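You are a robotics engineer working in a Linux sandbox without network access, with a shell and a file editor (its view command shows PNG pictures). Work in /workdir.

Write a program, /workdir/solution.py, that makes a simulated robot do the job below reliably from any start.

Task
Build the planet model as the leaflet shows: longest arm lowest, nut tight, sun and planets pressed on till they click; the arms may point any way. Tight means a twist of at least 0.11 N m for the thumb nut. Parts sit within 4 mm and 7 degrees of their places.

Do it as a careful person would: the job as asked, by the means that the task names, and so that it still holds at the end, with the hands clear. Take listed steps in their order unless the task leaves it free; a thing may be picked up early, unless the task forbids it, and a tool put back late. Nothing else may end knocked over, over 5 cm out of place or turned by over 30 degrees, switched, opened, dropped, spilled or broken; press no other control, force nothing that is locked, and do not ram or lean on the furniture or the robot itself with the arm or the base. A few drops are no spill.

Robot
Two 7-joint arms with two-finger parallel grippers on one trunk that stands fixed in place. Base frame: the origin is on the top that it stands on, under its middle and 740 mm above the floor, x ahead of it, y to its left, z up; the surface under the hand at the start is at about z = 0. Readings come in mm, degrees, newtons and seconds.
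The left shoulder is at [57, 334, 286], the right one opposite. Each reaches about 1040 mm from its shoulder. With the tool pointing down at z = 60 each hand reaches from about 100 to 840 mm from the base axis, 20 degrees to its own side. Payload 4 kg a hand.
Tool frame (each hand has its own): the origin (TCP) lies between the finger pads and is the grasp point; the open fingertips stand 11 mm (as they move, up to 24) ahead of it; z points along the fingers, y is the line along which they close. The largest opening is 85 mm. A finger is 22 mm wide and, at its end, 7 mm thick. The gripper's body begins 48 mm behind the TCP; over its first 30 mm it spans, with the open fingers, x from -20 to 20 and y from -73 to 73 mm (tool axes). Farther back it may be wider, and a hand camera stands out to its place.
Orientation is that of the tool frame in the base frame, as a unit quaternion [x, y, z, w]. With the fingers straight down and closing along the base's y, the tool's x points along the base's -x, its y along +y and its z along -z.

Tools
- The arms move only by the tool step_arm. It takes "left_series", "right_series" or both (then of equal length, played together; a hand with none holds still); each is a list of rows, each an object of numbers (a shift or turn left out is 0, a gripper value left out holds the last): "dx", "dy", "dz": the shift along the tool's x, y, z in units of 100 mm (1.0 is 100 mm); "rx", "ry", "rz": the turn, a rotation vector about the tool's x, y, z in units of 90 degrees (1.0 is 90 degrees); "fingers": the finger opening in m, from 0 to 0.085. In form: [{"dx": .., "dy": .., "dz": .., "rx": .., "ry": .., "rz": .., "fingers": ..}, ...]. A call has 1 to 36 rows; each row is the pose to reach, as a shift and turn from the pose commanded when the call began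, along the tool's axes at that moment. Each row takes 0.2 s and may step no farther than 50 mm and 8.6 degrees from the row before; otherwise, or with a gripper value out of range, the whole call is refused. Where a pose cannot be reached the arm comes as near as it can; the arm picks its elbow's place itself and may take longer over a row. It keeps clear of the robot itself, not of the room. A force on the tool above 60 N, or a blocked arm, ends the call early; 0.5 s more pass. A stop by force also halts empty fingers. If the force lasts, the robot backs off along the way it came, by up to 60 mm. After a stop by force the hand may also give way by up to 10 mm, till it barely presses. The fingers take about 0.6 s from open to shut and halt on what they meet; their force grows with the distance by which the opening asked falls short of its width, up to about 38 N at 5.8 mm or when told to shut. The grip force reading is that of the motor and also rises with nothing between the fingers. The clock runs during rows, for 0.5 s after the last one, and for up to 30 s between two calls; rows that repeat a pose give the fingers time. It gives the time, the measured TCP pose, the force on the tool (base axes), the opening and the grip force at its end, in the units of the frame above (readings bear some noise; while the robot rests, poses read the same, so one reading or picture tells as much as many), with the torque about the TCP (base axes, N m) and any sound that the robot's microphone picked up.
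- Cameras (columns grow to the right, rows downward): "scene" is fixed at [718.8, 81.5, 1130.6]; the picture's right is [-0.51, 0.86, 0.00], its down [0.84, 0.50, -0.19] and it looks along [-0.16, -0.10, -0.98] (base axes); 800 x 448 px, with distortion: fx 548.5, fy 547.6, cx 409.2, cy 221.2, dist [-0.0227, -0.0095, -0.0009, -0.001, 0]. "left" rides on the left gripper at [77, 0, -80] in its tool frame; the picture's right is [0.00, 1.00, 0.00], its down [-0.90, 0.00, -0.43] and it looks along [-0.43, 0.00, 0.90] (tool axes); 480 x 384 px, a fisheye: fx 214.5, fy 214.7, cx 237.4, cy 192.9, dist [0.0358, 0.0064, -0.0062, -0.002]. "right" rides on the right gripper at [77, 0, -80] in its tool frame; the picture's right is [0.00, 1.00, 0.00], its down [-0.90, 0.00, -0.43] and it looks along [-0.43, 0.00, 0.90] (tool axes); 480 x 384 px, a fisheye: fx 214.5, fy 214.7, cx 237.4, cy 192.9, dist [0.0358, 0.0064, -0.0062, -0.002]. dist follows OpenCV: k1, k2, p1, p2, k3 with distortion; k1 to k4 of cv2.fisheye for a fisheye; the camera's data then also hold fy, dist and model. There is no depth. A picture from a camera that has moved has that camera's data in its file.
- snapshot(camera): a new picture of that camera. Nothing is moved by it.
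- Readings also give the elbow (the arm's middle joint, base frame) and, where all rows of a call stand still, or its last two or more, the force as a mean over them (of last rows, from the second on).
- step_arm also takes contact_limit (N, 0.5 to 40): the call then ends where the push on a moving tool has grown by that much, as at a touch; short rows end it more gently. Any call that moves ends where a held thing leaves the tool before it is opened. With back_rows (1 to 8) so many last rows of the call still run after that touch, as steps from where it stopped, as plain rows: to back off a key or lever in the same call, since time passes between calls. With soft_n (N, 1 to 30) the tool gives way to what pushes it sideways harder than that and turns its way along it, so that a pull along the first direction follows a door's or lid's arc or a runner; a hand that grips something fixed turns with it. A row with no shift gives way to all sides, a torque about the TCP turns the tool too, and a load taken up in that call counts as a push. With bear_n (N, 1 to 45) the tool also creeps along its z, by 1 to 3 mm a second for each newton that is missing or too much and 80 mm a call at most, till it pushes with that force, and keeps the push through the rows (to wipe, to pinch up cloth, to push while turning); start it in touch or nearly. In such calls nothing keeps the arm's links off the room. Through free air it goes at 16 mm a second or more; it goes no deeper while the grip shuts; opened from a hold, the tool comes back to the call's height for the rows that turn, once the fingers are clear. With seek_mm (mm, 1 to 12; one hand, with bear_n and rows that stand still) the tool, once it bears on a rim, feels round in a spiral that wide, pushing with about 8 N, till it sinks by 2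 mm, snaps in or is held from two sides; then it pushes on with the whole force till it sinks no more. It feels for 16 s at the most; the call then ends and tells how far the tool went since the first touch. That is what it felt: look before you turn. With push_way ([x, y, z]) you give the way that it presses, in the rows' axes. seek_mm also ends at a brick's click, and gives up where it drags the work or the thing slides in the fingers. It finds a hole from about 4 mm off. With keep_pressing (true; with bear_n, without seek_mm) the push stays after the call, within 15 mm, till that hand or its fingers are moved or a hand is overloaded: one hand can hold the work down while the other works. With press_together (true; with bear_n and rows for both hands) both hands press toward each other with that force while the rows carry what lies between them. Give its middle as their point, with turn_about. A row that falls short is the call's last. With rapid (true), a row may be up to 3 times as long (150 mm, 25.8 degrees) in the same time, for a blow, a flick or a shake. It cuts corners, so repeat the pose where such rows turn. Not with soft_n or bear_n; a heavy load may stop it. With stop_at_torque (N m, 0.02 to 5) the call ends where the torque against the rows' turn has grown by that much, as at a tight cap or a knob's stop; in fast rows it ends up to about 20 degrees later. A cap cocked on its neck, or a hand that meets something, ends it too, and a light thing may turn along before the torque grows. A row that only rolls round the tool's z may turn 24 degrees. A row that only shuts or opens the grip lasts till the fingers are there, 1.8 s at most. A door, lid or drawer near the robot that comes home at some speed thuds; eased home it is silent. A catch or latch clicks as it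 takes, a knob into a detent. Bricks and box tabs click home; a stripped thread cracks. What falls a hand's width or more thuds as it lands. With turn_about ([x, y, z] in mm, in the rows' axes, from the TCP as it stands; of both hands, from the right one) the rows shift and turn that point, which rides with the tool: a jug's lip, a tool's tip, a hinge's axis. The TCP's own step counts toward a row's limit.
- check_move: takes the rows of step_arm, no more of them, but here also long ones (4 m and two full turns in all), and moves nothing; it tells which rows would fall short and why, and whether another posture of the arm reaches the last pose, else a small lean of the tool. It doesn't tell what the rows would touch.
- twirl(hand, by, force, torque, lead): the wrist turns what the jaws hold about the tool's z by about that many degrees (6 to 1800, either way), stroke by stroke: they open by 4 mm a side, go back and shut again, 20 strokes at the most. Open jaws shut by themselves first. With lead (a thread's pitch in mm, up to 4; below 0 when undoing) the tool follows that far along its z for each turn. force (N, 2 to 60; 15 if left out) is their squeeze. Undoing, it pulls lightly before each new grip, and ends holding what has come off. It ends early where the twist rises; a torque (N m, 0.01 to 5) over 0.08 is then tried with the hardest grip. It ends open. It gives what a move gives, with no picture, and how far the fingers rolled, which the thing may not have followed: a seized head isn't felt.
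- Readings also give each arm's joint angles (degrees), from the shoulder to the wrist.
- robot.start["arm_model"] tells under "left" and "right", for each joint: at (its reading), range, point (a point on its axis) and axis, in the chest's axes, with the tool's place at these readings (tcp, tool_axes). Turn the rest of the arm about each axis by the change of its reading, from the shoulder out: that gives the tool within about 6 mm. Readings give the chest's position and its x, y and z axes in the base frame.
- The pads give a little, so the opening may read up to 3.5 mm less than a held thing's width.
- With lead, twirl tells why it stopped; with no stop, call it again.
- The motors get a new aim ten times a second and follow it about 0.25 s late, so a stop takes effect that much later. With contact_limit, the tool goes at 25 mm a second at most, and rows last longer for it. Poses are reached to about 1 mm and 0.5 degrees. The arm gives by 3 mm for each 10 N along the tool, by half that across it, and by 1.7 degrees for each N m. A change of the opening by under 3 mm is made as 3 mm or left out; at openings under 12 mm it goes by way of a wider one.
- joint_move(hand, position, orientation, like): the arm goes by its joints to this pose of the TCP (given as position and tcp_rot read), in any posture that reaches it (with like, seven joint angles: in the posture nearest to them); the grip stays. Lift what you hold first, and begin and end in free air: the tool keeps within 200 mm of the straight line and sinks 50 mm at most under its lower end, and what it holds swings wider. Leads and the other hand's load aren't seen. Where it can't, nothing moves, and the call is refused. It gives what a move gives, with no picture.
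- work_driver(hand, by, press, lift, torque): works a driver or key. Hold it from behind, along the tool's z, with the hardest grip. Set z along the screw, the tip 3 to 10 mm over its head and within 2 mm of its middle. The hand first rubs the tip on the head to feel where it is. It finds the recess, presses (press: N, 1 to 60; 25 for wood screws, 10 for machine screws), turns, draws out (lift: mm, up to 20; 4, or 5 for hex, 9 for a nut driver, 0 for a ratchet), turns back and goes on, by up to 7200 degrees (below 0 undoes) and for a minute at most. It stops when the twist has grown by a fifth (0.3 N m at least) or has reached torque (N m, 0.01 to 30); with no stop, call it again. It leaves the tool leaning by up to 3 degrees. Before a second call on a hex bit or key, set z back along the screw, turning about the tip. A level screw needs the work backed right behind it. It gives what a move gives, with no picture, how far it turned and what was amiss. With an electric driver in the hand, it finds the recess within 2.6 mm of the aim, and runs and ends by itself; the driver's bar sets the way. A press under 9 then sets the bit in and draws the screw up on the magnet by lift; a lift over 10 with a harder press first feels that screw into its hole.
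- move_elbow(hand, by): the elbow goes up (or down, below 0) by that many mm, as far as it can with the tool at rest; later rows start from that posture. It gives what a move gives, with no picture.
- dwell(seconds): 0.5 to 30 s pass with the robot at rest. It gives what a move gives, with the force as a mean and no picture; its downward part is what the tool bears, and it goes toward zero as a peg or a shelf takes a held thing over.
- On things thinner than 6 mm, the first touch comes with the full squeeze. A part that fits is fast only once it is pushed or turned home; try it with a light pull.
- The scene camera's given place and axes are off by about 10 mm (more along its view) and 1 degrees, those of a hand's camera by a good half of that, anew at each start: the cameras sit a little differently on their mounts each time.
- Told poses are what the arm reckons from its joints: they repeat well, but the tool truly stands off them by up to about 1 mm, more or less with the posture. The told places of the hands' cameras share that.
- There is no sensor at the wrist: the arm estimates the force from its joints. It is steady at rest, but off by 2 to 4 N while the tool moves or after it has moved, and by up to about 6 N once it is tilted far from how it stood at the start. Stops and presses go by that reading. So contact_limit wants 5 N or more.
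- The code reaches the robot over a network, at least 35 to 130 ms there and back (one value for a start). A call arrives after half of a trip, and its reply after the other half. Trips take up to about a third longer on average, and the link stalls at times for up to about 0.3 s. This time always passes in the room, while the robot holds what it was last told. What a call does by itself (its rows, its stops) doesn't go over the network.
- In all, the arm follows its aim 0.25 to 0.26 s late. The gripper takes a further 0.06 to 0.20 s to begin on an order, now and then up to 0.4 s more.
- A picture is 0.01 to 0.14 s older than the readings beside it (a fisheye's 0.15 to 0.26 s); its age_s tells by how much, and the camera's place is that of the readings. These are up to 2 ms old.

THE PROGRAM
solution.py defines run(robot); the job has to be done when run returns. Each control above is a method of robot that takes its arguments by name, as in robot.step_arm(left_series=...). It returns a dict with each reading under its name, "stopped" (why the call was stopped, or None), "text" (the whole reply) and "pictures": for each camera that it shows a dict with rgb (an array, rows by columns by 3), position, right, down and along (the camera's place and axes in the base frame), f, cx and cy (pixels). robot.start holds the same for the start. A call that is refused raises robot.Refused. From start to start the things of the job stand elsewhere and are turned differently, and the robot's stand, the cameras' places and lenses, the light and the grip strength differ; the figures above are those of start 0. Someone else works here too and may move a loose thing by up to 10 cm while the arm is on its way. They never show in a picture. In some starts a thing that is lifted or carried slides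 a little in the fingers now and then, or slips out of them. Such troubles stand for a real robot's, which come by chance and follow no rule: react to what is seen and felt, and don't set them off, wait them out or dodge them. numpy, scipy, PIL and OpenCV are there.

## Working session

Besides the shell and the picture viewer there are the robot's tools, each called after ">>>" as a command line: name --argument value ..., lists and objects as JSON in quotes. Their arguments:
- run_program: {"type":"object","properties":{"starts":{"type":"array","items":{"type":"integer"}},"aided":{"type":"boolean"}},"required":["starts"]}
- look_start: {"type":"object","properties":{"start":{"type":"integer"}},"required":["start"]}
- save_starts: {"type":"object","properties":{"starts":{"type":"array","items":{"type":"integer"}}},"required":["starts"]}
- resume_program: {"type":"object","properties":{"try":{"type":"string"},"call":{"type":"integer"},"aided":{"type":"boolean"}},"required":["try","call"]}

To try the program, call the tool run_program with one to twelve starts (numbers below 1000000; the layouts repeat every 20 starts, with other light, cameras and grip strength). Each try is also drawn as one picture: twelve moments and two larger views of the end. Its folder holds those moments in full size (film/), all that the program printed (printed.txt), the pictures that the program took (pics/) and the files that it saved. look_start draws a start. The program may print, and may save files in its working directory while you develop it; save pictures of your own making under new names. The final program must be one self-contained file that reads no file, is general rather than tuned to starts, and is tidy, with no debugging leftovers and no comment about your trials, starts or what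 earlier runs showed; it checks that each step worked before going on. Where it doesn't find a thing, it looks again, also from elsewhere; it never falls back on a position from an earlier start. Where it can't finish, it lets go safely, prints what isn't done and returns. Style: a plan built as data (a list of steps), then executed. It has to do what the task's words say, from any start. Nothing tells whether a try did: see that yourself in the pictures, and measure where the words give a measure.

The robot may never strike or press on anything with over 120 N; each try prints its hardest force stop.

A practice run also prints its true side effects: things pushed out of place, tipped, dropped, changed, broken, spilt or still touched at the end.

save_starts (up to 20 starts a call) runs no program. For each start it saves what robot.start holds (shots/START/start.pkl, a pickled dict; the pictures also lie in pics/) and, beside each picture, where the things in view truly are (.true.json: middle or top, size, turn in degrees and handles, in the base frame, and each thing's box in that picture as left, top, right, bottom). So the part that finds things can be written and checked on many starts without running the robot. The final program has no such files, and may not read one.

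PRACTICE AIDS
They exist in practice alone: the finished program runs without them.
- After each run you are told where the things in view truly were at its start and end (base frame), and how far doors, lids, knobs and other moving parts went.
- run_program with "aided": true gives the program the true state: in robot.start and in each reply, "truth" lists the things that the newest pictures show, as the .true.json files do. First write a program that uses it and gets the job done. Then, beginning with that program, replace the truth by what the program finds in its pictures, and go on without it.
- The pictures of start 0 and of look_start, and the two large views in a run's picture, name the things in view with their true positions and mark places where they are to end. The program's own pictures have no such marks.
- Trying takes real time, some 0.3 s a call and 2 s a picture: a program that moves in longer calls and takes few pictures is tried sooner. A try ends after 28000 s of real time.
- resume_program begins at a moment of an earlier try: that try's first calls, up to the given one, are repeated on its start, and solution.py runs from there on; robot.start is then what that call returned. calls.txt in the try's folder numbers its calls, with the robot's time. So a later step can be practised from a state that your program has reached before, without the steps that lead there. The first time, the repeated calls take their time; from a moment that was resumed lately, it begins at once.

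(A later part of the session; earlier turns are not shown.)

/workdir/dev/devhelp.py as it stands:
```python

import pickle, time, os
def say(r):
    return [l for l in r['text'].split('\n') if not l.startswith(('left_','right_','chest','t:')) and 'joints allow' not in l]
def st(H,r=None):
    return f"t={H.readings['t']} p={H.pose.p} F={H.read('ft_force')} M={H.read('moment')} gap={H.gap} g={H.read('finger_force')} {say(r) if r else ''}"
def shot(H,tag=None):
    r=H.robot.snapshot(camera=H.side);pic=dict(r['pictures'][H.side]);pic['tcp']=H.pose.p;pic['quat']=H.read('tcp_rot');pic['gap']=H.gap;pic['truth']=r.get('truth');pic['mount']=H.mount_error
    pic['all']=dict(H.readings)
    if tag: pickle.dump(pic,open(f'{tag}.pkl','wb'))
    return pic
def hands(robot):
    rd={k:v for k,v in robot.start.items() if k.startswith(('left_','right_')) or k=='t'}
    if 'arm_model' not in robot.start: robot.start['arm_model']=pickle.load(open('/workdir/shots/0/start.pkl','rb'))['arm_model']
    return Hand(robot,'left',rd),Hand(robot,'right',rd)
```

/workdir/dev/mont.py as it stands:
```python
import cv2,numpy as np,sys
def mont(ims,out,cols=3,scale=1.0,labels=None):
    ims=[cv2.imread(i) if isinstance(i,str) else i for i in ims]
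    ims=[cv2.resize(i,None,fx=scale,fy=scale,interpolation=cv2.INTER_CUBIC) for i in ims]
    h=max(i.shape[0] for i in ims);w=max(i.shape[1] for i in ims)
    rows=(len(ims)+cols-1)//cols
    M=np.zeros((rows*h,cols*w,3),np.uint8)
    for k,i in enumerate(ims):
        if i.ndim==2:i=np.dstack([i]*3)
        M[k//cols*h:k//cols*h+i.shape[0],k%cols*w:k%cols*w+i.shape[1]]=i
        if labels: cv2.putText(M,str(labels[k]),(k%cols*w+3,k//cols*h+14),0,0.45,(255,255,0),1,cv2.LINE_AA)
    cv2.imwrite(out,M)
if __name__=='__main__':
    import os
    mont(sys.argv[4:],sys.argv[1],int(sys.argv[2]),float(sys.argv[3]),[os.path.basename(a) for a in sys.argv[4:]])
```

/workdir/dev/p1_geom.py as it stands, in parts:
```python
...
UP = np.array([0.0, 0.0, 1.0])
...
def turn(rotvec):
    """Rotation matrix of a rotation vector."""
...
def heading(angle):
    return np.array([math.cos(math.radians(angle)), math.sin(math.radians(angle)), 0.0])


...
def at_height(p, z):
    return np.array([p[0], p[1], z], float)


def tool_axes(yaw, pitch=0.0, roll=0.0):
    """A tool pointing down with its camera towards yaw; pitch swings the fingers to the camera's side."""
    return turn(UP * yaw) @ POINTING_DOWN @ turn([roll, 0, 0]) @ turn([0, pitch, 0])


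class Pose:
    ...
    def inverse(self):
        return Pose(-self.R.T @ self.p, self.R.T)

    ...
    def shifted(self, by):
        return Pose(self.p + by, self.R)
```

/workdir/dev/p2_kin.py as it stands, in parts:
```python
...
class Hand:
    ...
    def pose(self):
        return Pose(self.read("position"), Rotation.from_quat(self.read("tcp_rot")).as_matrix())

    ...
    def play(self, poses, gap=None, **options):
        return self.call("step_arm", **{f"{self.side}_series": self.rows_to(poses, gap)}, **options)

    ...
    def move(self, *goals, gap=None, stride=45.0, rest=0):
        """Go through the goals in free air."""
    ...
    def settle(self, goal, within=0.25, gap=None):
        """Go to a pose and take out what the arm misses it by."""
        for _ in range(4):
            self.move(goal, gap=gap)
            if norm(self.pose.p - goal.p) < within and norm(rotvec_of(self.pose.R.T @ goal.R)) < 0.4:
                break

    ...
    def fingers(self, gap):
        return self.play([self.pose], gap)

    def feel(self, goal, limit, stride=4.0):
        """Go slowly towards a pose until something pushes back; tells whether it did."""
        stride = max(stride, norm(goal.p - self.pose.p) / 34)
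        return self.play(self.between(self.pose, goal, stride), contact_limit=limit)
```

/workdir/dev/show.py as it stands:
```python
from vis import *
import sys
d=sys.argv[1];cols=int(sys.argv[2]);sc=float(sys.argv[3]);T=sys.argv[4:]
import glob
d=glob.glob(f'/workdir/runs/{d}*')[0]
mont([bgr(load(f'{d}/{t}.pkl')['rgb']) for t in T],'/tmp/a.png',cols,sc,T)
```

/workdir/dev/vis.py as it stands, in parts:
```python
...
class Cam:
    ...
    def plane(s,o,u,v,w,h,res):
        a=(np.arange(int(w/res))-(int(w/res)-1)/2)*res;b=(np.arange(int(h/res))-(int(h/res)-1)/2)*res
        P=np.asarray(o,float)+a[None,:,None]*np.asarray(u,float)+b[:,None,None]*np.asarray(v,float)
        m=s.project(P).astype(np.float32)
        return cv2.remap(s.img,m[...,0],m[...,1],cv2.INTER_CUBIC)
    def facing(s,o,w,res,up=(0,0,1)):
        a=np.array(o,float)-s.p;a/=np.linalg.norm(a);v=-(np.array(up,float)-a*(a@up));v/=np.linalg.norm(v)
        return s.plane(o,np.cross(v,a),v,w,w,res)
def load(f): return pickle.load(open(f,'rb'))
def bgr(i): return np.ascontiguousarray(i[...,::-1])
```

View /tmp/b.png

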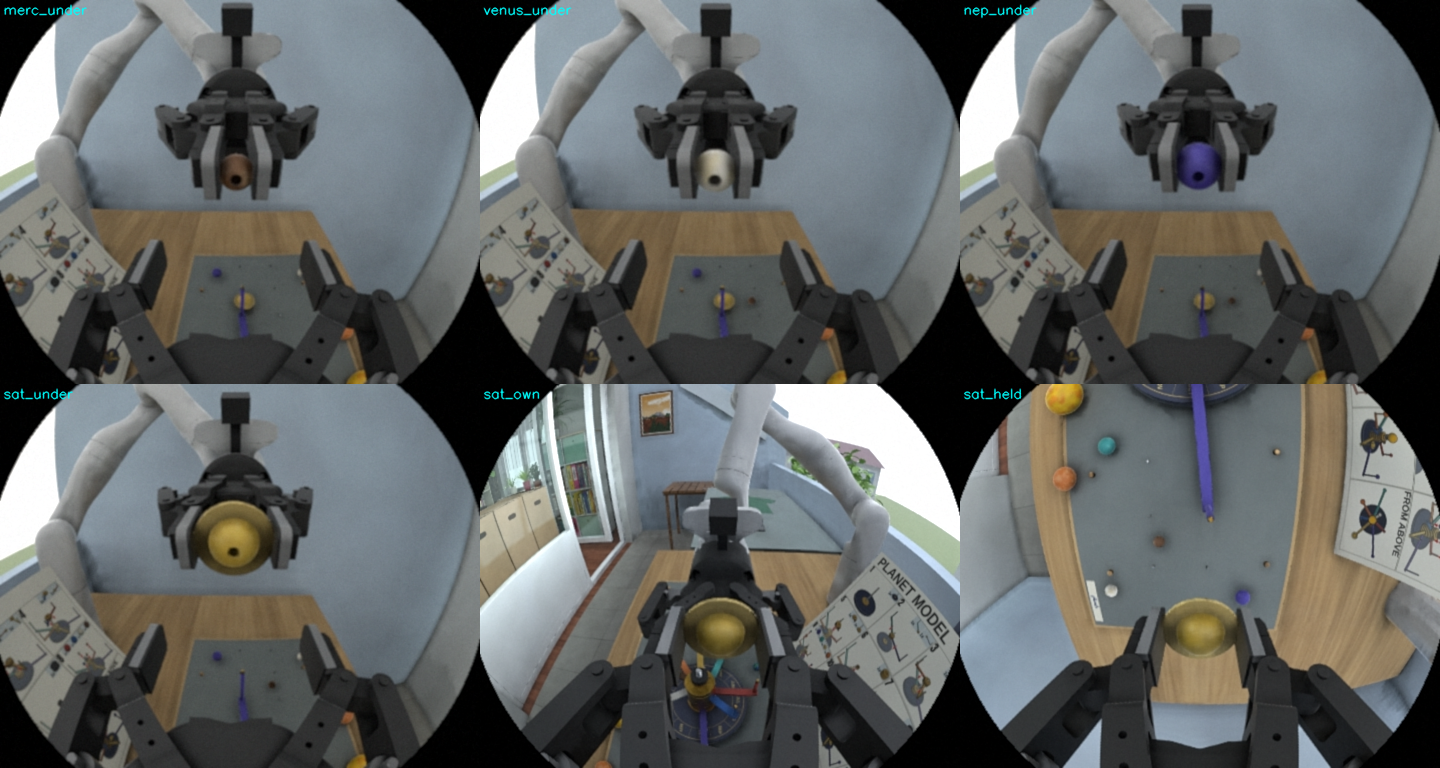

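View /tmp/a.png

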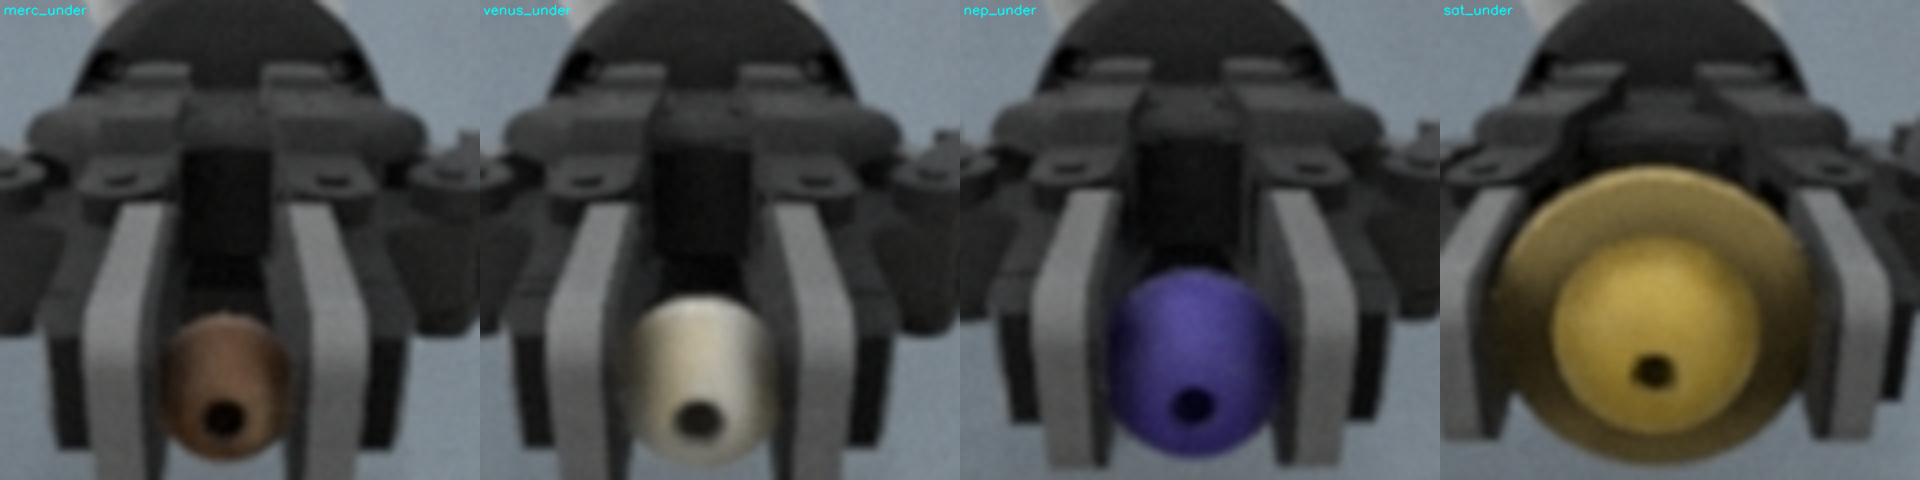

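```bash
cd /workdir/dev; cat > /tmp/v.py <<'EOF'
import sys;sys.path.insert(0,'/workdir/dev')
from vis import *
from scipy.spatial.transform import Rotation as Rot
XR=np.array([2.54,-5.43,-13.13,0.25,0.28,-0.1]);XL=np.array([-1.46,4.22,9.54,0.73,-0.41,-0.86])
ims=[]
def grid(im,c,w,res):
    n=im.shape[0]
    for k in range(-int(w/2),int(w/2)+1,2):
        x=int(round((n-1)/2+k/res));
        cv2.line(im,(x,n//2-3),(x,n//2+3),(0,255,0) if k else (0,0,255),1);cv2.line(im,(n//2-3,x),(n//2+3,x),(0,255,0) if k else (0,0,255),1)
    return im
for t in ('merc_high','merc_over'):
    p=load(f'../runs/015_start0/{t}.pkl');C=Cam(p,XL);R=Rot.from_quat(p['quat']).as_matrix()
    print(p['tcp'])
    ims.append(grid(bgr(C.plane([513.8,-32.3,116],R[:,1],-R[:,0],30,30,1/16)),0,30,1/16))
    ims.append(grid(bgr(C.facing(p['tcp']+R[:,2]*(25.6-7),30,1/16,up=R[:,0])),0,30,1/16))
mont(ims,'/tmp/a.png',4)
EOF
python3 /tmp/v.py
```

```text
[513.  -32.1 170.1]
[514.  -31.7 146.5]
```

View /tmp/a.png

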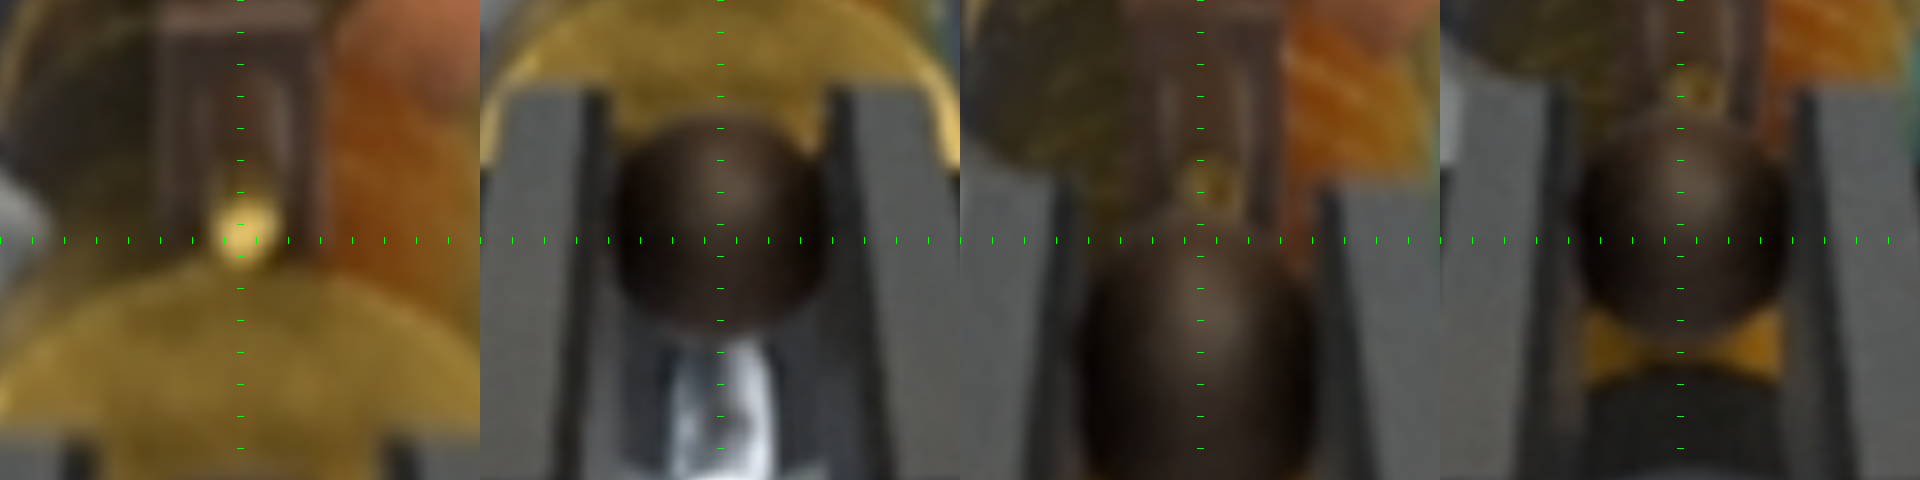

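```bash
cd /workdir; tail -30 runs/015_start0/calls.txt | tr '\n' ';'; cat > dev/e4.py <<'EOF'
def tip(g): return 11+math.sqrt(57.4**2-(g/2-5.5)**2)-43.9-0.5
def run(robot):
    L,R=hands(robot)
    B=np.array([480,-20,0.])
    def up(H,z=215): return Pose(at_height(H.pose.p,max(z,H.pose.p[2])),H.pose.R)
    H=L
    print(st(H))
    r=H.play([H.pose]*4,bear_n=20,seek_mm=3);print('merc',st(H,r));shot(H,'merc_down')
    r=H.play([H.pose]*4,bear_n=30);print('merc',st(H,r))
    H.play([H.pose]*2,30);H.move(up(H,170));shot(H,'merc_after');H.move(up(H,200))
    def ball(H,tag,c,d,pin,yaw,off=(0,0,0)):
        t=Pose([c[0],c[1],c[2]+1.5+tip(d)],tool_axes(0));H.move(Pose(at_height(t.p,200),t.R),t.shifted(UP*40),gap=d+18);shot(H,tag+'_pre');H.settle(t,.4);r=H.fingers(0);print(tag,'grip',st(H,r));z0=H.pose.p[2]-c[2]
        H.move(up(H,200));shot(H,tag+'_held')
        t=Pose(at_height(pin,116+z0)+off,tool_axes(yaw))
        H.move(Pose(at_height(t.p,200),t.R),t.shifted(UP*30));shot(H,tag+'_high');H.settle(t.shifted(UP*2),.3);shot(H,tag+'_over');print(st(H),z0)
        r=H.play([H.pose]*4,bear_n=8,seek_mm=3);print(tag,round(H.pose.p[2]-z0,1),st(H,r))
        for f in (12,16,20,25,30):
            r=H.play([H.pose]*4,bear_n=f);print(tag,f,round(H.pose.p[2]-z0,1),st(H,r))
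            if 'click' in r['text']: break
        shot(H,tag+'_down');H.play([H.pose]*2,d+12);H.move(up(H,170));shot(H,tag+'_after');H.move(up(H,200))
    ball(L,'venus',[596.5,302,8],17,B+54*heading(29),29)
EOF
cat dev/p1_geom.py dev/p2_kin.py dev/devhelp.py dev/e4.py > solution.py
```

```text
246 541.6 s snapshot;247 542.6 s step_arm;248 547.1 s step_arm;249 547.2 s snapshot;250 548.1 s step_arm;251 548.9 s step_arm;252 549.7 s step_arm;253 550.4 s step_arm;254 551.4 s step_arm;255 552.9 s step_arm;256 553.0 s snapshot;257 555.7 s step_arm;258 555.8 s snapshot;259 557.3 s step_arm;260 558.0 s step_arm;261 558.8 s step_arm;262 559.6 s step_arm;263 559.6 s snapshot;264 561.5 s step_arm;265 561.5 s snapshot;266 562.9 s step_arm;267 564.2 s step_arm;268 565.6 s step_arm;269 567.0 s step_arm;270 568.3 s step_arm;271 569.7 s step_arm;272 571.1 s step_arm;273 571.1 s snapshot;274 573.4 s step_arm;275 574.3 s step_arm;
```

>>> resume_program --try "015_start0" --call 263 --aided true

```text
start 0: the program crashed; ended at 569 s after 5 calls; force stops 0; side effects: none; picture: runs/017_start0/film.png
truly, at the start (base frame, mm): planet model base middle [480.0, -20.0, 74.0], turned 90.0 degrees; planet arm middle [379.0, -285.0, 52.0], turned 90.0 degrees; planet arm middle [437.0, -251.0, 47.0], turned -90.0 degrees; planet arm middle [458.0, -476.0, 43.0], turned -88.0 degrees; planet arm middle [553.0, -219.0, 38.0], turned -90.0 degrees; planet arm middle [611.0, -341.0, 34.0], turned 90.0 degrees; planet arm middle [367.0, 196.0, 29.0], turned 126.0 degrees; planet arm middle [355.0, 361.0, 25.0], turned -177.0 degrees; planet arm middle [660.0, -85.0, 18.0], turned 75.0 degrees; brass collar middle [521.0, 395.0, 10.0], turned -6.0 degrees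; model neptune ball middle [408.0, 306.0, 18.0], turned 17.0 degrees; model uranus ball middle [580.0, 107.0, 18.0], turned -58.0 degrees; model saturn ball middle [466.0, 228.0, 20.0], turned 94.0 degrees; model jupiter ball middle [640.0, 140.0, 23.0], turned -119.0 degrees; model mars ball middle [309.0, -83.0, 7.0], turned 132.0 degrees; model earth ball middle [367.0, -100.0, 17.0], turned 157.0 degrees
truly, at the end (base frame, mm): planet model base middle [480.0, -20.0, 74.0], turned 90.0 degrees; planet arm middle [471.0, 72.0, 72.0], turned 95.0 degrees; planet arm middle [449.0, -94.0, 76.0], turned -113.0 degrees; planet arm middle [486.0, -85.0, 81.0], turned -85.0 degrees; planet arm middle [507.0, -60.0, 85.0], turned -55.0 degrees; planet arm middle [444.0, -18.0, 90.0], turned 177.0 degrees; planet arm middle [460.0, -2.0, 94.0], turned 139.0 degrees; planet arm middle [495.0, -11.0, 99.0], turned 28.0 degrees; planet arm middle [488.0, -23.0, 103.0], turned -23.0 degrees; brass collar middle [480.0, -20.0, 106.0], turned -96.0 degrees; model neptune ball middle [408.0, 306.0, 18.0], turned 17.0 degrees; model uranus ball middle [580.0, 107.0, 18.0], turned -58.0 degrees; model saturn ball middle [466.0, 228.0, 20.0], turned 94.0 degrees; model jupiter ball middle [640.0, 140.0, 23.0], turned -119.0 degrees; model mars ball middle [309.0, -83.0, 7.0], turned 132.0 degrees; model earth ball middle [367.0, -100.0, 17.0], turned 157.0 degrees
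t=559.6 p=[513.8 -32.  146.4] F=[-0.9  0.1 -0.2] M=[ 0.02 -0.34  0.12] gap=14.4 g=37.6 
merc t=565.1 p=[511.7 -33.  134. ] F=[-0.9  0.8  2.7] M=[ 0.14 -0.15 -0.03] gap=14.4 g=37.9 ['the left tool went since the first touch: [-2.9, -0.2, -6.2]', 'heard: snap', 'stopped in row 4 (left hand): it sank and bears again, or is held from two sides; the commanded pose is now the measured one']
merc t=566.5 p=[512.6 -34.2 132.5] F=[-7.4  5.9 27.8] M=[0.16 0.01 0.02] gap=14.4 g=37.7 []
Traceback (most recent call last):
  File "solution.py", line 285, in run
    H.play([H.pose]*2,30);H.move(up(H,170));shot(H,'merc_after');H.move(up(H,200))
                          ~~~~~~^^^^^^^^^^^
  File "solution.py", line 235, in move
    raise Trouble(f"the {self.side} hand did not get there: {reply['stopped'] or 'out of reach'}")
<run_path>.Trouble: the left hand did not get there: out of reach
```

```bash
cd /workdir; cat > dev/e4.py <<'EOF'
def tip(g): return 11+math.sqrt(57.4**2-(g/2-5.5)**2)-43.9-0.5
def run(robot):
    L,R=hands(robot)
    B=np.array([480,-20,0.])
    def up(H,z=215): return Pose(at_height(H.pose.p,max(z,H.pose.p[2])),H.pose.R)
    H=L
    r=H.play([H.pose]*4,bear_n=20,seek_mm=3);print('merc',st(H,r));shot(H,'merc_down')
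    r=H.play([H.pose]*2,30);print(st(H,r));r=H.play([H.pose.shifted(UP*30)]);print(st(H,r));shot(H,'merc_after');H.move(up(H,200))
    def ball(H,tag,c,d,pin,yaw,off=(0,0,0),f=20):
        t=Pose([c[0],c[1],c[2]+1.5+tip(d)],tool_axes(0));H.move(Pose(at_height(t.p,200),t.R),t.shifted(UP*40),gap=d+18);shot(H,tag+'_pre');H.settle(t,.4);r=H.fingers(0);print(tag,'grip',st(H,r));z0=H.pose.p[2]-c[2]
        H.move(up(H,200));shot(H,tag+'_held')
        t=Pose(at_height(pin,116+z0)+off,tool_axes(yaw))
        H.move(Pose(at_height(t.p,200),t.R),t.shifted(UP*30));shot(H,tag+'_high');H.settle(t.shifted(UP*2),.3);shot(H,tag+'_over');print(st(H),z0)
        r=H.play([H.pose]*4,bear_n=f,seek_mm=3);print(tag,round(H.pose.p[2]-z0,1),st(H,r))
        for f in (12,16,20,25,30):
            if 'heard' in r['text']: break
            r=H.play([H.pose]*4,bear_n=f);print(tag,f,round(H.pose.p[2]-z0,1),st(H,r))
        shot(H,tag+'_down');r=H.play([H.pose]*2,d+12);print(st(H,r));r=H.play([H.pose.shifted(UP*30)]);print(st(H,r));shot(H,tag+'_after');H.move(up(H,200))
    ball(L,'venus',[596.5,302,8],17,B+54*heading(28),28,f=6)
    ball(L,'nep',[408,306,8],20,B+205*heading(95),95,f=8)
EOF
cat dev/p1_geom.py dev/p2_kin.py dev/devhelp.py dev/e4.py > solution.py
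```

```text
(no output)
```

>>> resume_program --try "015_start0" --call 263 --aided true

```text
start 0: the program ran to its end; ended at 630 s after 52 calls; force stops 0; side effects: none; picture: runs/018_start0/film.png
truly, at the start (base frame, mm): planet model base middle [480.0, -20.0, 74.0], turned 90.0 degrees; planet arm middle [379.0, -285.0, 52.0], turned 90.0 degrees; planet arm middle [437.0, -251.0, 47.0], turned -90.0 degrees; planet arm middle [458.0, -476.0, 43.0], turned -88.0 degrees; planet arm middle [553.0, -219.0, 38.0], turned -90.0 degrees; planet arm middle [611.0, -341.0, 34.0], turned 90.0 degrees; planet arm middle [367.0, 196.0, 29.0], turned 126.0 degrees; planet arm middle [355.0, 361.0, 25.0], turned -177.0 degrees; planet arm middle [660.0, -85.0, 18.0], turned 75.0 degrees; brass collar middle [521.0, 395.0, 10.0], turned -6.0 degrees; model neptune ball middle [408.0, 306.0, 18.0], turned 17.0 degrees; model uranus ball middle [580.0, 107.0, 18.0], turned -58.0 degrees; model saturn ball middle [466.0, 228.0, 20.0], turned 94.0 degrees; model jupiter ball middle [640.0, 140.0, 23.0], turned -119.0 degrees; model mars ball middle [309.0, -83.0, 7.0], turned 132.0 degrees; model earth ball middle [367.0, -100.0, 17.0], turned 157.0 degrees
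truly, at the end (base frame, mm): planet model base middle [480.0, -20.0, 74.0], turned 90.0 degrees; planet arm middle [472.0, 72.0, 72.0], turned 95.0 degrees; planet arm middle [447.0, -94.0, 76.0], turned -114.0 degrees; planet arm middle [485.0, -86.0, 81.0], turned -86.0 degrees; planet arm middle [506.0, -61.0, 85.0], turned -57.0 degrees; planet arm middle [444.0, -17.0, 90.0], turned 175.0 degrees; planet arm middle [461.0, -2.0, 94.0], turned 136.0 degrees; planet arm middle [496.0, -13.0, 99.0], turned 24.0 degrees; planet arm middle [488.0, -24.0, 103.0], turned -26.0 degrees; brass collar middle [480.0, -20.0, 106.0], turned -93.0 degrees; model neptune ball middle [463.0, 184.0, 120.0], turned 113.0 degrees; model uranus ball middle [580.0, 107.0, 18.0], turned -58.0 degrees; model saturn ball middle [466.0, 228.0, 20.0], turned 94.0 degrees; model jupiter ball middle [640.0, 140.0, 23.0], turned -119.0 degrees; model mars ball middle [309.0, -83.0, 7.0], turned 132.0 degrees; model earth ball middle [367.0, -100.0, 17.0], turned 157.0 degrees
merc t=565.1 p=[511.7 -33.1 134. ] F=[-0.9  0.8  2.7] M=[ 0.14 -0.15 -0.03] gap=14.4 g=37.4 ['the left tool went since the first touch: [-2.9, -0.2, -6.2]', 'heard: snap', 'stopped in row 4 (left hand): it sank and bears again, or is held from two sides; the commanded pose is now the measured one']
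t=566.4 p=[511.7 -33.1 133. ] F=[-0.8 -0.6  1.6] M=[ 0.14 -0.27 -0.03] gap=30.0 g=0.0 []
t=567.1 p=[511.6 -33.2 163.7] F=[-0.6 -0.1 -0.9] M=[-0.05 -0.16 -0.05] gap=30.0 g=0.0 []
venus grip t=574.8 p=[596.2 301.7  33.1] F=[-0.5  0.5 -0.7] M=[-0.15 -0.25 -0.15] gap=17.1 g=38.1 []
t=583.0 p=[526.9   5.7 143.5] F=[-1.   0.   0.2] M=[ 0.05 -0.36 -0.15] gap=17.1 g=38.2  25.1
venus 109.2 t=601.1 p=[528.8   3.1 134.3] F=[-1.9 -0.5  6.4] M=[ 0.16 -0.1   0.  ] gap=17.1 g=37.7 ['the left tool went since the first touch: [0.7, -1.5, -0.3]']
venus 12 108.5 t=602.4 p=[528.9   2.8 133.6] F=[-2.1 -0.7 11. ] M=[ 0.24 -0.05 -0.02] gap=17.1 g=37.8 []
venus 16 107.7 t=603.8 p=[529.2   2.3 132.8] F=[-4.6  0.4 16. ] M=[ 0.21 -0.16 -0.09] gap=17.1 g=37.9 ['heard: snap']
t=605.9 p=[528.2   2.  133.8] F=[-1.2 -0.6  0.8] M=[ 0.24 -0.21 -0.09] gap=28.8 g=0.0 []
t=606.8 p=[528.7   3.3 153. ] F=[-1.   0.4  0. ] M=[-0.2  -0.28 -0.02] gap=28.8 g=0.1 []
nep grip t=615.7 p=[408.7 306.   33.1] F=[-0.7 -0.1  0.1] M=[ 0.15 -0.17 -0.04] gap=20.4 g=38.0 []
t=623.4 p=[461.7 184.  142.1] F=[-1.4  1.4  0.7] M=[-0.1  -0.34 -0.09] gap=20.4 g=37.6  25.1
nep 103.8 t=626.8 p=[462.7 187.4 128.9] F=[-1.  -0.6  3.2] M=[-0.04 -0.29 -0.15] gap=20.4 g=37.6 ['the left tool went since the first touch: [0.1, 1.7, -7.2]', 'heard: snap', 'stopped in row 4 (left hand): it sank and bears again, or is held from two sides; the commanded pose is now the measured one']
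t=628.1 p=[462.6 187.2 127.6] F=[-1.2 -0.3  1.2] M=[ 0.07 -0.27 -0.01] gap=32.4 g=0.1 []
t=628.8 p=[461.8 187.2 158.2] F=[ 0.1 -0.1  0.6] M=[ 0.04 -0.19 -0.25] gap=32.4 g=0.1 []
```

```bash
cd /workdir/dev; python3 show.py 018 3 1 venus_over venus_down venus_after nep_over nep_down nep_after; python3 - <<'EOF'
from vis import *
for t in 'venus_over venus_down venus_after nep_over nep_down nep_after'.split():
    p=load(f'../runs/018_start0/{t}.pkl');print(t)
    for q in p['truth']:
        if q['centre'][2]>40 and ('ball' in q['name'] or 'base' in q['name'] or q['size'][0]>230): print('  ',q['name'],q['centre'],q['size'],q['tilt'],q['foot_top_z'])
EOF
```

```text
venus_over
   planet model base [480.0, -20.0, 74.0] [170.0, 170.0, 132.0] 0 [8.0, 140.0]
   planet arm [471.0, 72.0, 72.0] [236.0, 50.0, 88.0] 0 [28.0, 116.0]
venus_down
   planet model base [480.0, -20.0, 74.0] [170.0, 170.0, 132.0] 0 [8.0, 140.0]
   planet arm [472.0, 73.0, 72.0] [236.0, 50.0, 88.0] 0 [28.0, 116.0]
venus_after
   planet model base [480.0, -20.0, 74.0] [170.0, 170.0, 132.0] 0 [8.0, 140.0]
   planet arm [472.0, 73.0, 72.0] [236.0, 50.0, 88.0] 0 [28.0, 116.0]
nep_over
   planet model base [480.0, -20.0, 74.0] [170.0, 170.0, 132.0] 0 [8.0, 140.0]
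   planet arm [472.0, 73.0, 72.0] [236.0, 50.0, 88.0] 0 [28.0, 116.0]
   model neptune ball [462.0, 183.0, 127.0] [21.0, 21.0, 20.0] 0 [117.0, 137.0]
nep_down
   planet model base [480.0, -20.0, 74.0] [170.0, 170.0, 132.0] 0 [8.0, 140.0]
   planet arm [472.0, 74.0, 69.0] [236.0, 50.0, 88.0] 2 [21.0, 118.0]
   model neptune ball [463.0, 187.0, 114.0] [21.0, 21.0, 20.0] 1 [103.0, 124.0]
nep_after
   planet model base [480.0, -20.0, 74.0] [170.0, 170.0, 132.0] 0 [8.0, 140.0]
   planet arm [472.0, 72.0, 72.0] [236.0, 50.0, 88.0] 0 [28.0, 116.0]
   model neptune ball [463.0, 184.0, 120.0] [21.0, 21.0, 20.0] 0 [110.0, 130.0]
```

View /tmp/a.png

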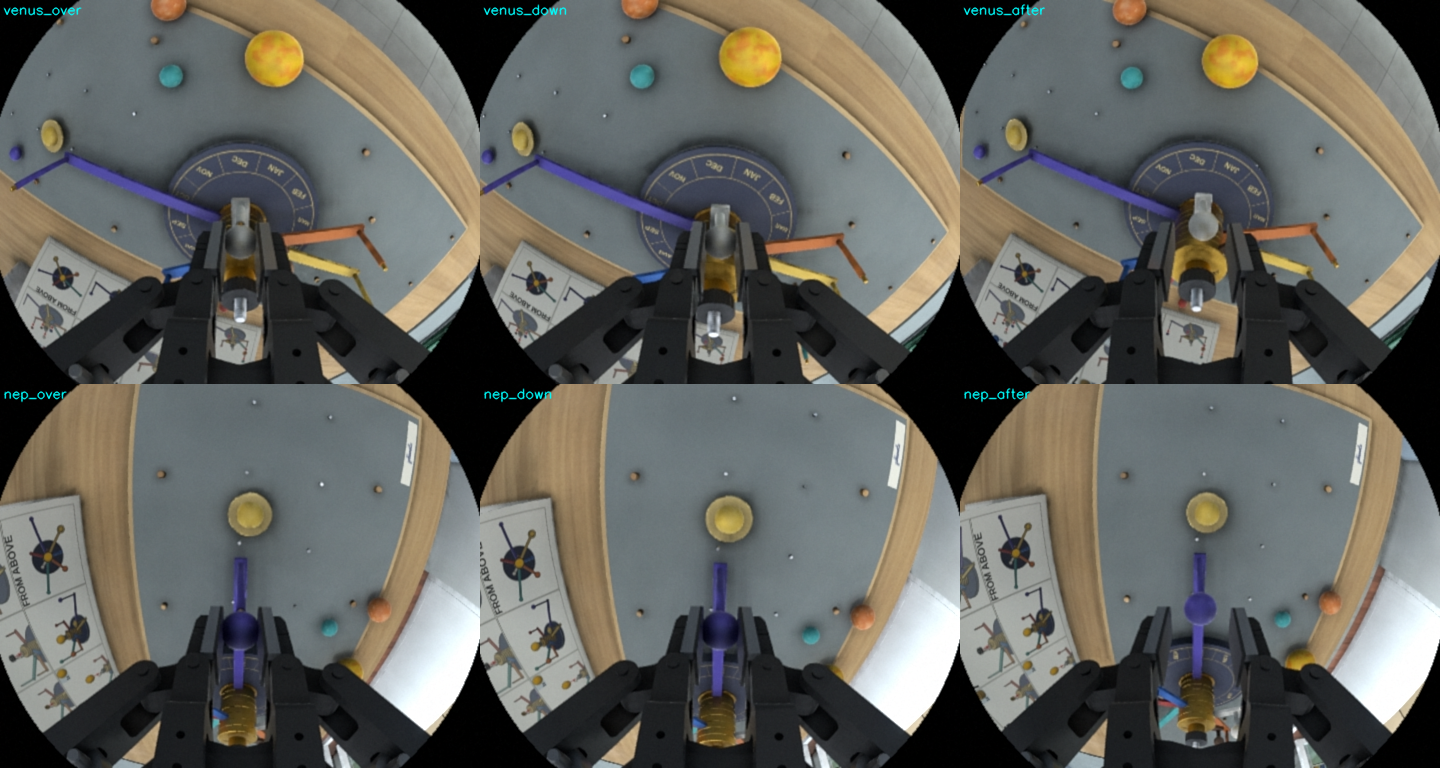

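```bash
cd /workdir; tail -1 runs/018_start0/calls.txt; cat > dev/e4.py <<'EOF'
def tip(g): return 11+math.sqrt(57.4**2-(g/2-5.5)**2)-43.9-0.5
def tr(H,*names):
    return [(q['name'][-12:],q['centre'],q['yaw'],q['tilt'],q['foot_top_z']) for q in shot(H)['truth'] if any(n in q['name'] for n in names) or ('long' in names and q['size'][0]>230)]
def run(robot):
    L,R=hands(robot)
    B=np.array([480,-20,0.])
    def up(H,z=215): return Pose(at_height(H.pose.p,max(z,H.pose.p[2])),H.pose.R)
    H=L
    H.settle(Pose([463,184,120-9.5+25.1],tool_axes(95)));H.fingers(0)
    for f in (4,8,12,16,20):
        r=H.play([H.pose]*6,bear_n=f);print(f,st(H,r),tr(H,'base','long','nep'))
    for k in range(3):
        r=H.play([H.pose.shifted(UP*8)]*2);print(st(H,r))
        if H.pose.p[2]>128: break
    H.fingers(34);H.play([H.pose.shifted(UP*30)]);H.move(up(H,200));print(tr(H,'base','long','nep'))
    # tilted set-downs
    c=np.array([580,107,18.]);d=21
    for tilt in (20,40,60,90):
        def at(c,pitch): 
            Rt=tool_axes(0,pitch);return Pose(c-Rt[:,2]*(tip(d)-8+abs(pitch)*.0)+UP*abs(pitch)*.12,Rt)
        t=at(c,tilt/2 if tilt>30 else 0);H.move(t.shifted(UP*50),gap=40);H.settle(t,.6);H.fingers(0);g=H.pose.inverse()@Pose(c);H.move(H.pose.shifted(UP*30))
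        t=Pose(c,turn([0,tilt,0]))@g.inverse()
        H.move(t.shifted(UP*30),t.shifted(UP*5));r=H.feel(t.shifted(-UP*3),6,2);print('down',H.pose.p-t.p);H.fingers(40);H.move(H.pose.shifted(UP*40));robot.dwell(seconds=2)
        x=tr(H,'uranus');print(tilt,x);c=np.array(x[0][1]);shot(H,f'tilt{tilt}')
EOF
cat dev/p1_geom.py dev/p2_kin.py dev/devhelp.py dev/e4.py > solution.py
```

```text
315 629.7 s step_arm
```

>>> resume_program --try "018_start0" --call 315 --aided true

```text
start 0: the program crashed; ended at 706 s after 66 calls; force stops 0; side effects: uranus is still touched; picture: runs/019_start0/film.png
truly, at the start (base frame, mm): planet model base middle [480.0, -20.0, 74.0], turned 90.0 degrees; planet arm middle [379.0, -285.0, 52.0], turned 90.0 degrees; planet arm middle [437.0, -251.0, 47.0], turned -90.0 degrees; planet arm middle [458.0, -476.0, 43.0], turned -88.0 degrees; planet arm middle [553.0, -219.0, 38.0], turned -90.0 degrees; planet arm middle [611.0, -341.0, 34.0], turned 90.0 degrees; planet arm middle [367.0, 196.0, 29.0], turned 126.0 degrees; planet arm middle [355.0, 361.0, 25.0], turned -177.0 degrees; planet arm middle [660.0, -85.0, 18.0], turned 75.0 degrees; brass collar middle [521.0, 395.0, 10.0], turned -6.0 degrees; model neptune ball middle [408.0, 306.0, 18.0], turned 17.0 degrees; model uranus ball middle [580.0, 107.0, 18.0], turned -58.0 degrees; model saturn ball middle [466.0, 228.0, 20.0], turned 94.0 degrees; model jupiter ball middle [640.0, 140.0, 23.0], turned -119.0 degrees; model mars ball middle [309.0, -83.0, 7.0], turned 132.0 degrees; model earth ball middle [367.0, -100.0, 17.0], turned 157.0 degrees
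truly, at the end (base frame, mm): planet model base middle [480.0, -20.0, 74.0], turned 90.0 degrees; planet arm middle [472.0, 72.0, 72.0], turned 95.0 degrees; planet arm middle [447.0, -94.0, 76.0], turned -114.0 degrees; planet arm middle [485.0, -86.0, 81.0], turned -86.0 degrees; planet arm middle [506.0, -61.0, 85.0], turned -57.0 degrees; planet arm middle [444.0, -17.0, 90.0], turned 175.0 degrees; planet arm middle [460.0, -2.0, 94.0], turned 137.0 degrees; planet arm middle [496.0, -13.0, 99.0], turned 24.0 degrees; planet arm middle [487.0, -24.0, 103.0], turned -26.0 degrees; brass collar middle [480.0, -20.0, 106.0], turned -93.0 degrees; model neptune ball middle [463.0, 184.0, 120.0], turned 113.0 degrees; model uranus ball middle [575.0, 93.0, 46.0], turned -176.0 degrees; model saturn ball middle [466.0, 228.0, 20.0], turned 94.0 degrees; model jupiter ball middle [640.0, 140.0, 23.0], turned -119.0 degrees; model mars ball middle [309.0, -83.0, 7.0], turned 132.0 degrees; model earth ball middle [367.0, -100.0, 17.0], turned 157.0 degrees
6] M=[ 0.   -0.18  0.06] gap=20.4 g=38.0 [] [('t model base', [480.0, -20.0, 74.0], 90.0, 0, [8.0, 140.0]), ('planet arm', [473.0, 73.0, 70.0], 95.0, 1, [23.0, 117.0]), ('neptune ball', [464.0, 186.0, 115.0], 113.0, 1, [105.0, 126.0])]
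12 t=639.5 p=[464.4 187.  128.1] F=[-1.7  6.2 12.1] M=[ 0.05 -0.19  0.03] gap=20.4 g=37.6 [] [('t model base', [480.0, -20.0, 74.0], 90.0, 0, [8.0, 140.0]), ('planet arm', [473.0, 74.0, 69.0], 94.0, 2, [20.0, 118.0]), ('neptune ball', [464.0, 187.0, 112.0], 113.0, 2, [102.0, 123.0])]
16 t=641.4 p=[465.  187.6 126.5] F=[-2.1  6.6 16. ] M=[ 0.   -0.23 -0.01] gap=20.4 g=37.1 [] [('t model base', [480.0, -20.0, 74.0], 90.0, 0, [8.0, 140.0]), ('planet arm', [473.0, 74.0, 68.0], 94.0, 3, [19.0, 118.0]), ('neptune ball', [465.0, 188.0, 111.0], 113.0, 2, [100.0, 122.0])]
20 t=643.2 p=[465.8 188.1 124.9] F=[-1.9  9.1 18.7] M=[ 0.11 -0.27  0.09] gap=20.4 g=37.6 [] [('t model base', [480.0, -20.0, 74.0], 90.0, 0, [8.0, 141.0]), ('planet arm', [474.0, 75.0, 68.0], 94.0, 3, [17.0, 118.0]), ('neptune ball', [466.0, 189.0, 109.0], 113.0, 3, [99.0, 120.0])]
t=644.2 p=[464.2 187.  127.4] F=[-0.4  5.9  8.3] M=[ 0.15 -0.18  0.04] gap=20.4 g=38.3 []
t=645.2 p=[463.1 184.7 132.4] F=[-1.1  2.4  0.8] M=[ 0.11 -0.17 -0.01] gap=20.4 g=37.7 []
[('t model base', [480.0, -20.0, 74.0], 90.0, 0, [8.0, 140.0]), ('planet arm', [472.0, 72.0, 72.0], 95.0, 0, [28.0, 116.0]), ('neptune ball', [463.0, 184.0, 120.0], 113.0, 0, [110.0, 130.0])]
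down [0.4544067  0.         1.88363391]
20 [(' uranus ball', [580.0, 98.0, 18.0], -39.0, 55, [1.0, 35.0])]
down [ 0.20283285 -0.5         0.26330642]
40 [(' uranus ball', [579.0, 101.0, 18.0], -90.0, 55, [1.0, 35.0])]
down [0.9409656  0.2        1.38160439]
60 [(' uranus ball', [578.0, 93.0, 18.0], -173.0, 121, [2.0, 34.0])]
Traceback (most recent call last):
  File "solution.py", line 298, in run
    H.move(t.shifted(UP*30),t.shifted(UP*5));r=H.feel(t.shifted(-UP*3),6,2);print('down',H.pose.p-t.p);H.fingers(40);H.move(H.pose.shifted(UP*40));robot.dwell(seconds=2)
    ~~~~~~^^^^^^^^^^^^^^^^^^^^^^^^^^^^^^^^^^
  File "solution.py", line 235, in move
    raise Trouble(f"the {self.side} hand did not get there: {reply['stopped'] or 'out of reach'}")
<run_path>.Trouble: the left hand did not get there: out of reach
```

```bash
cd /workdir/dev; python3 - <<'EOF'
from mont import mont
mont([f'../shots/{s}/pics/000_scene.png' for s in range(0,10)],'/tmp/a.png',3,0.8,list(range(10)))
mont([f'../shots/{s}/pics/000_scene.png' for s in range(10,20)],'/tmp/b.png',3,0.8,list(range(10,20)))
EOF
```

```text
(no output)
```

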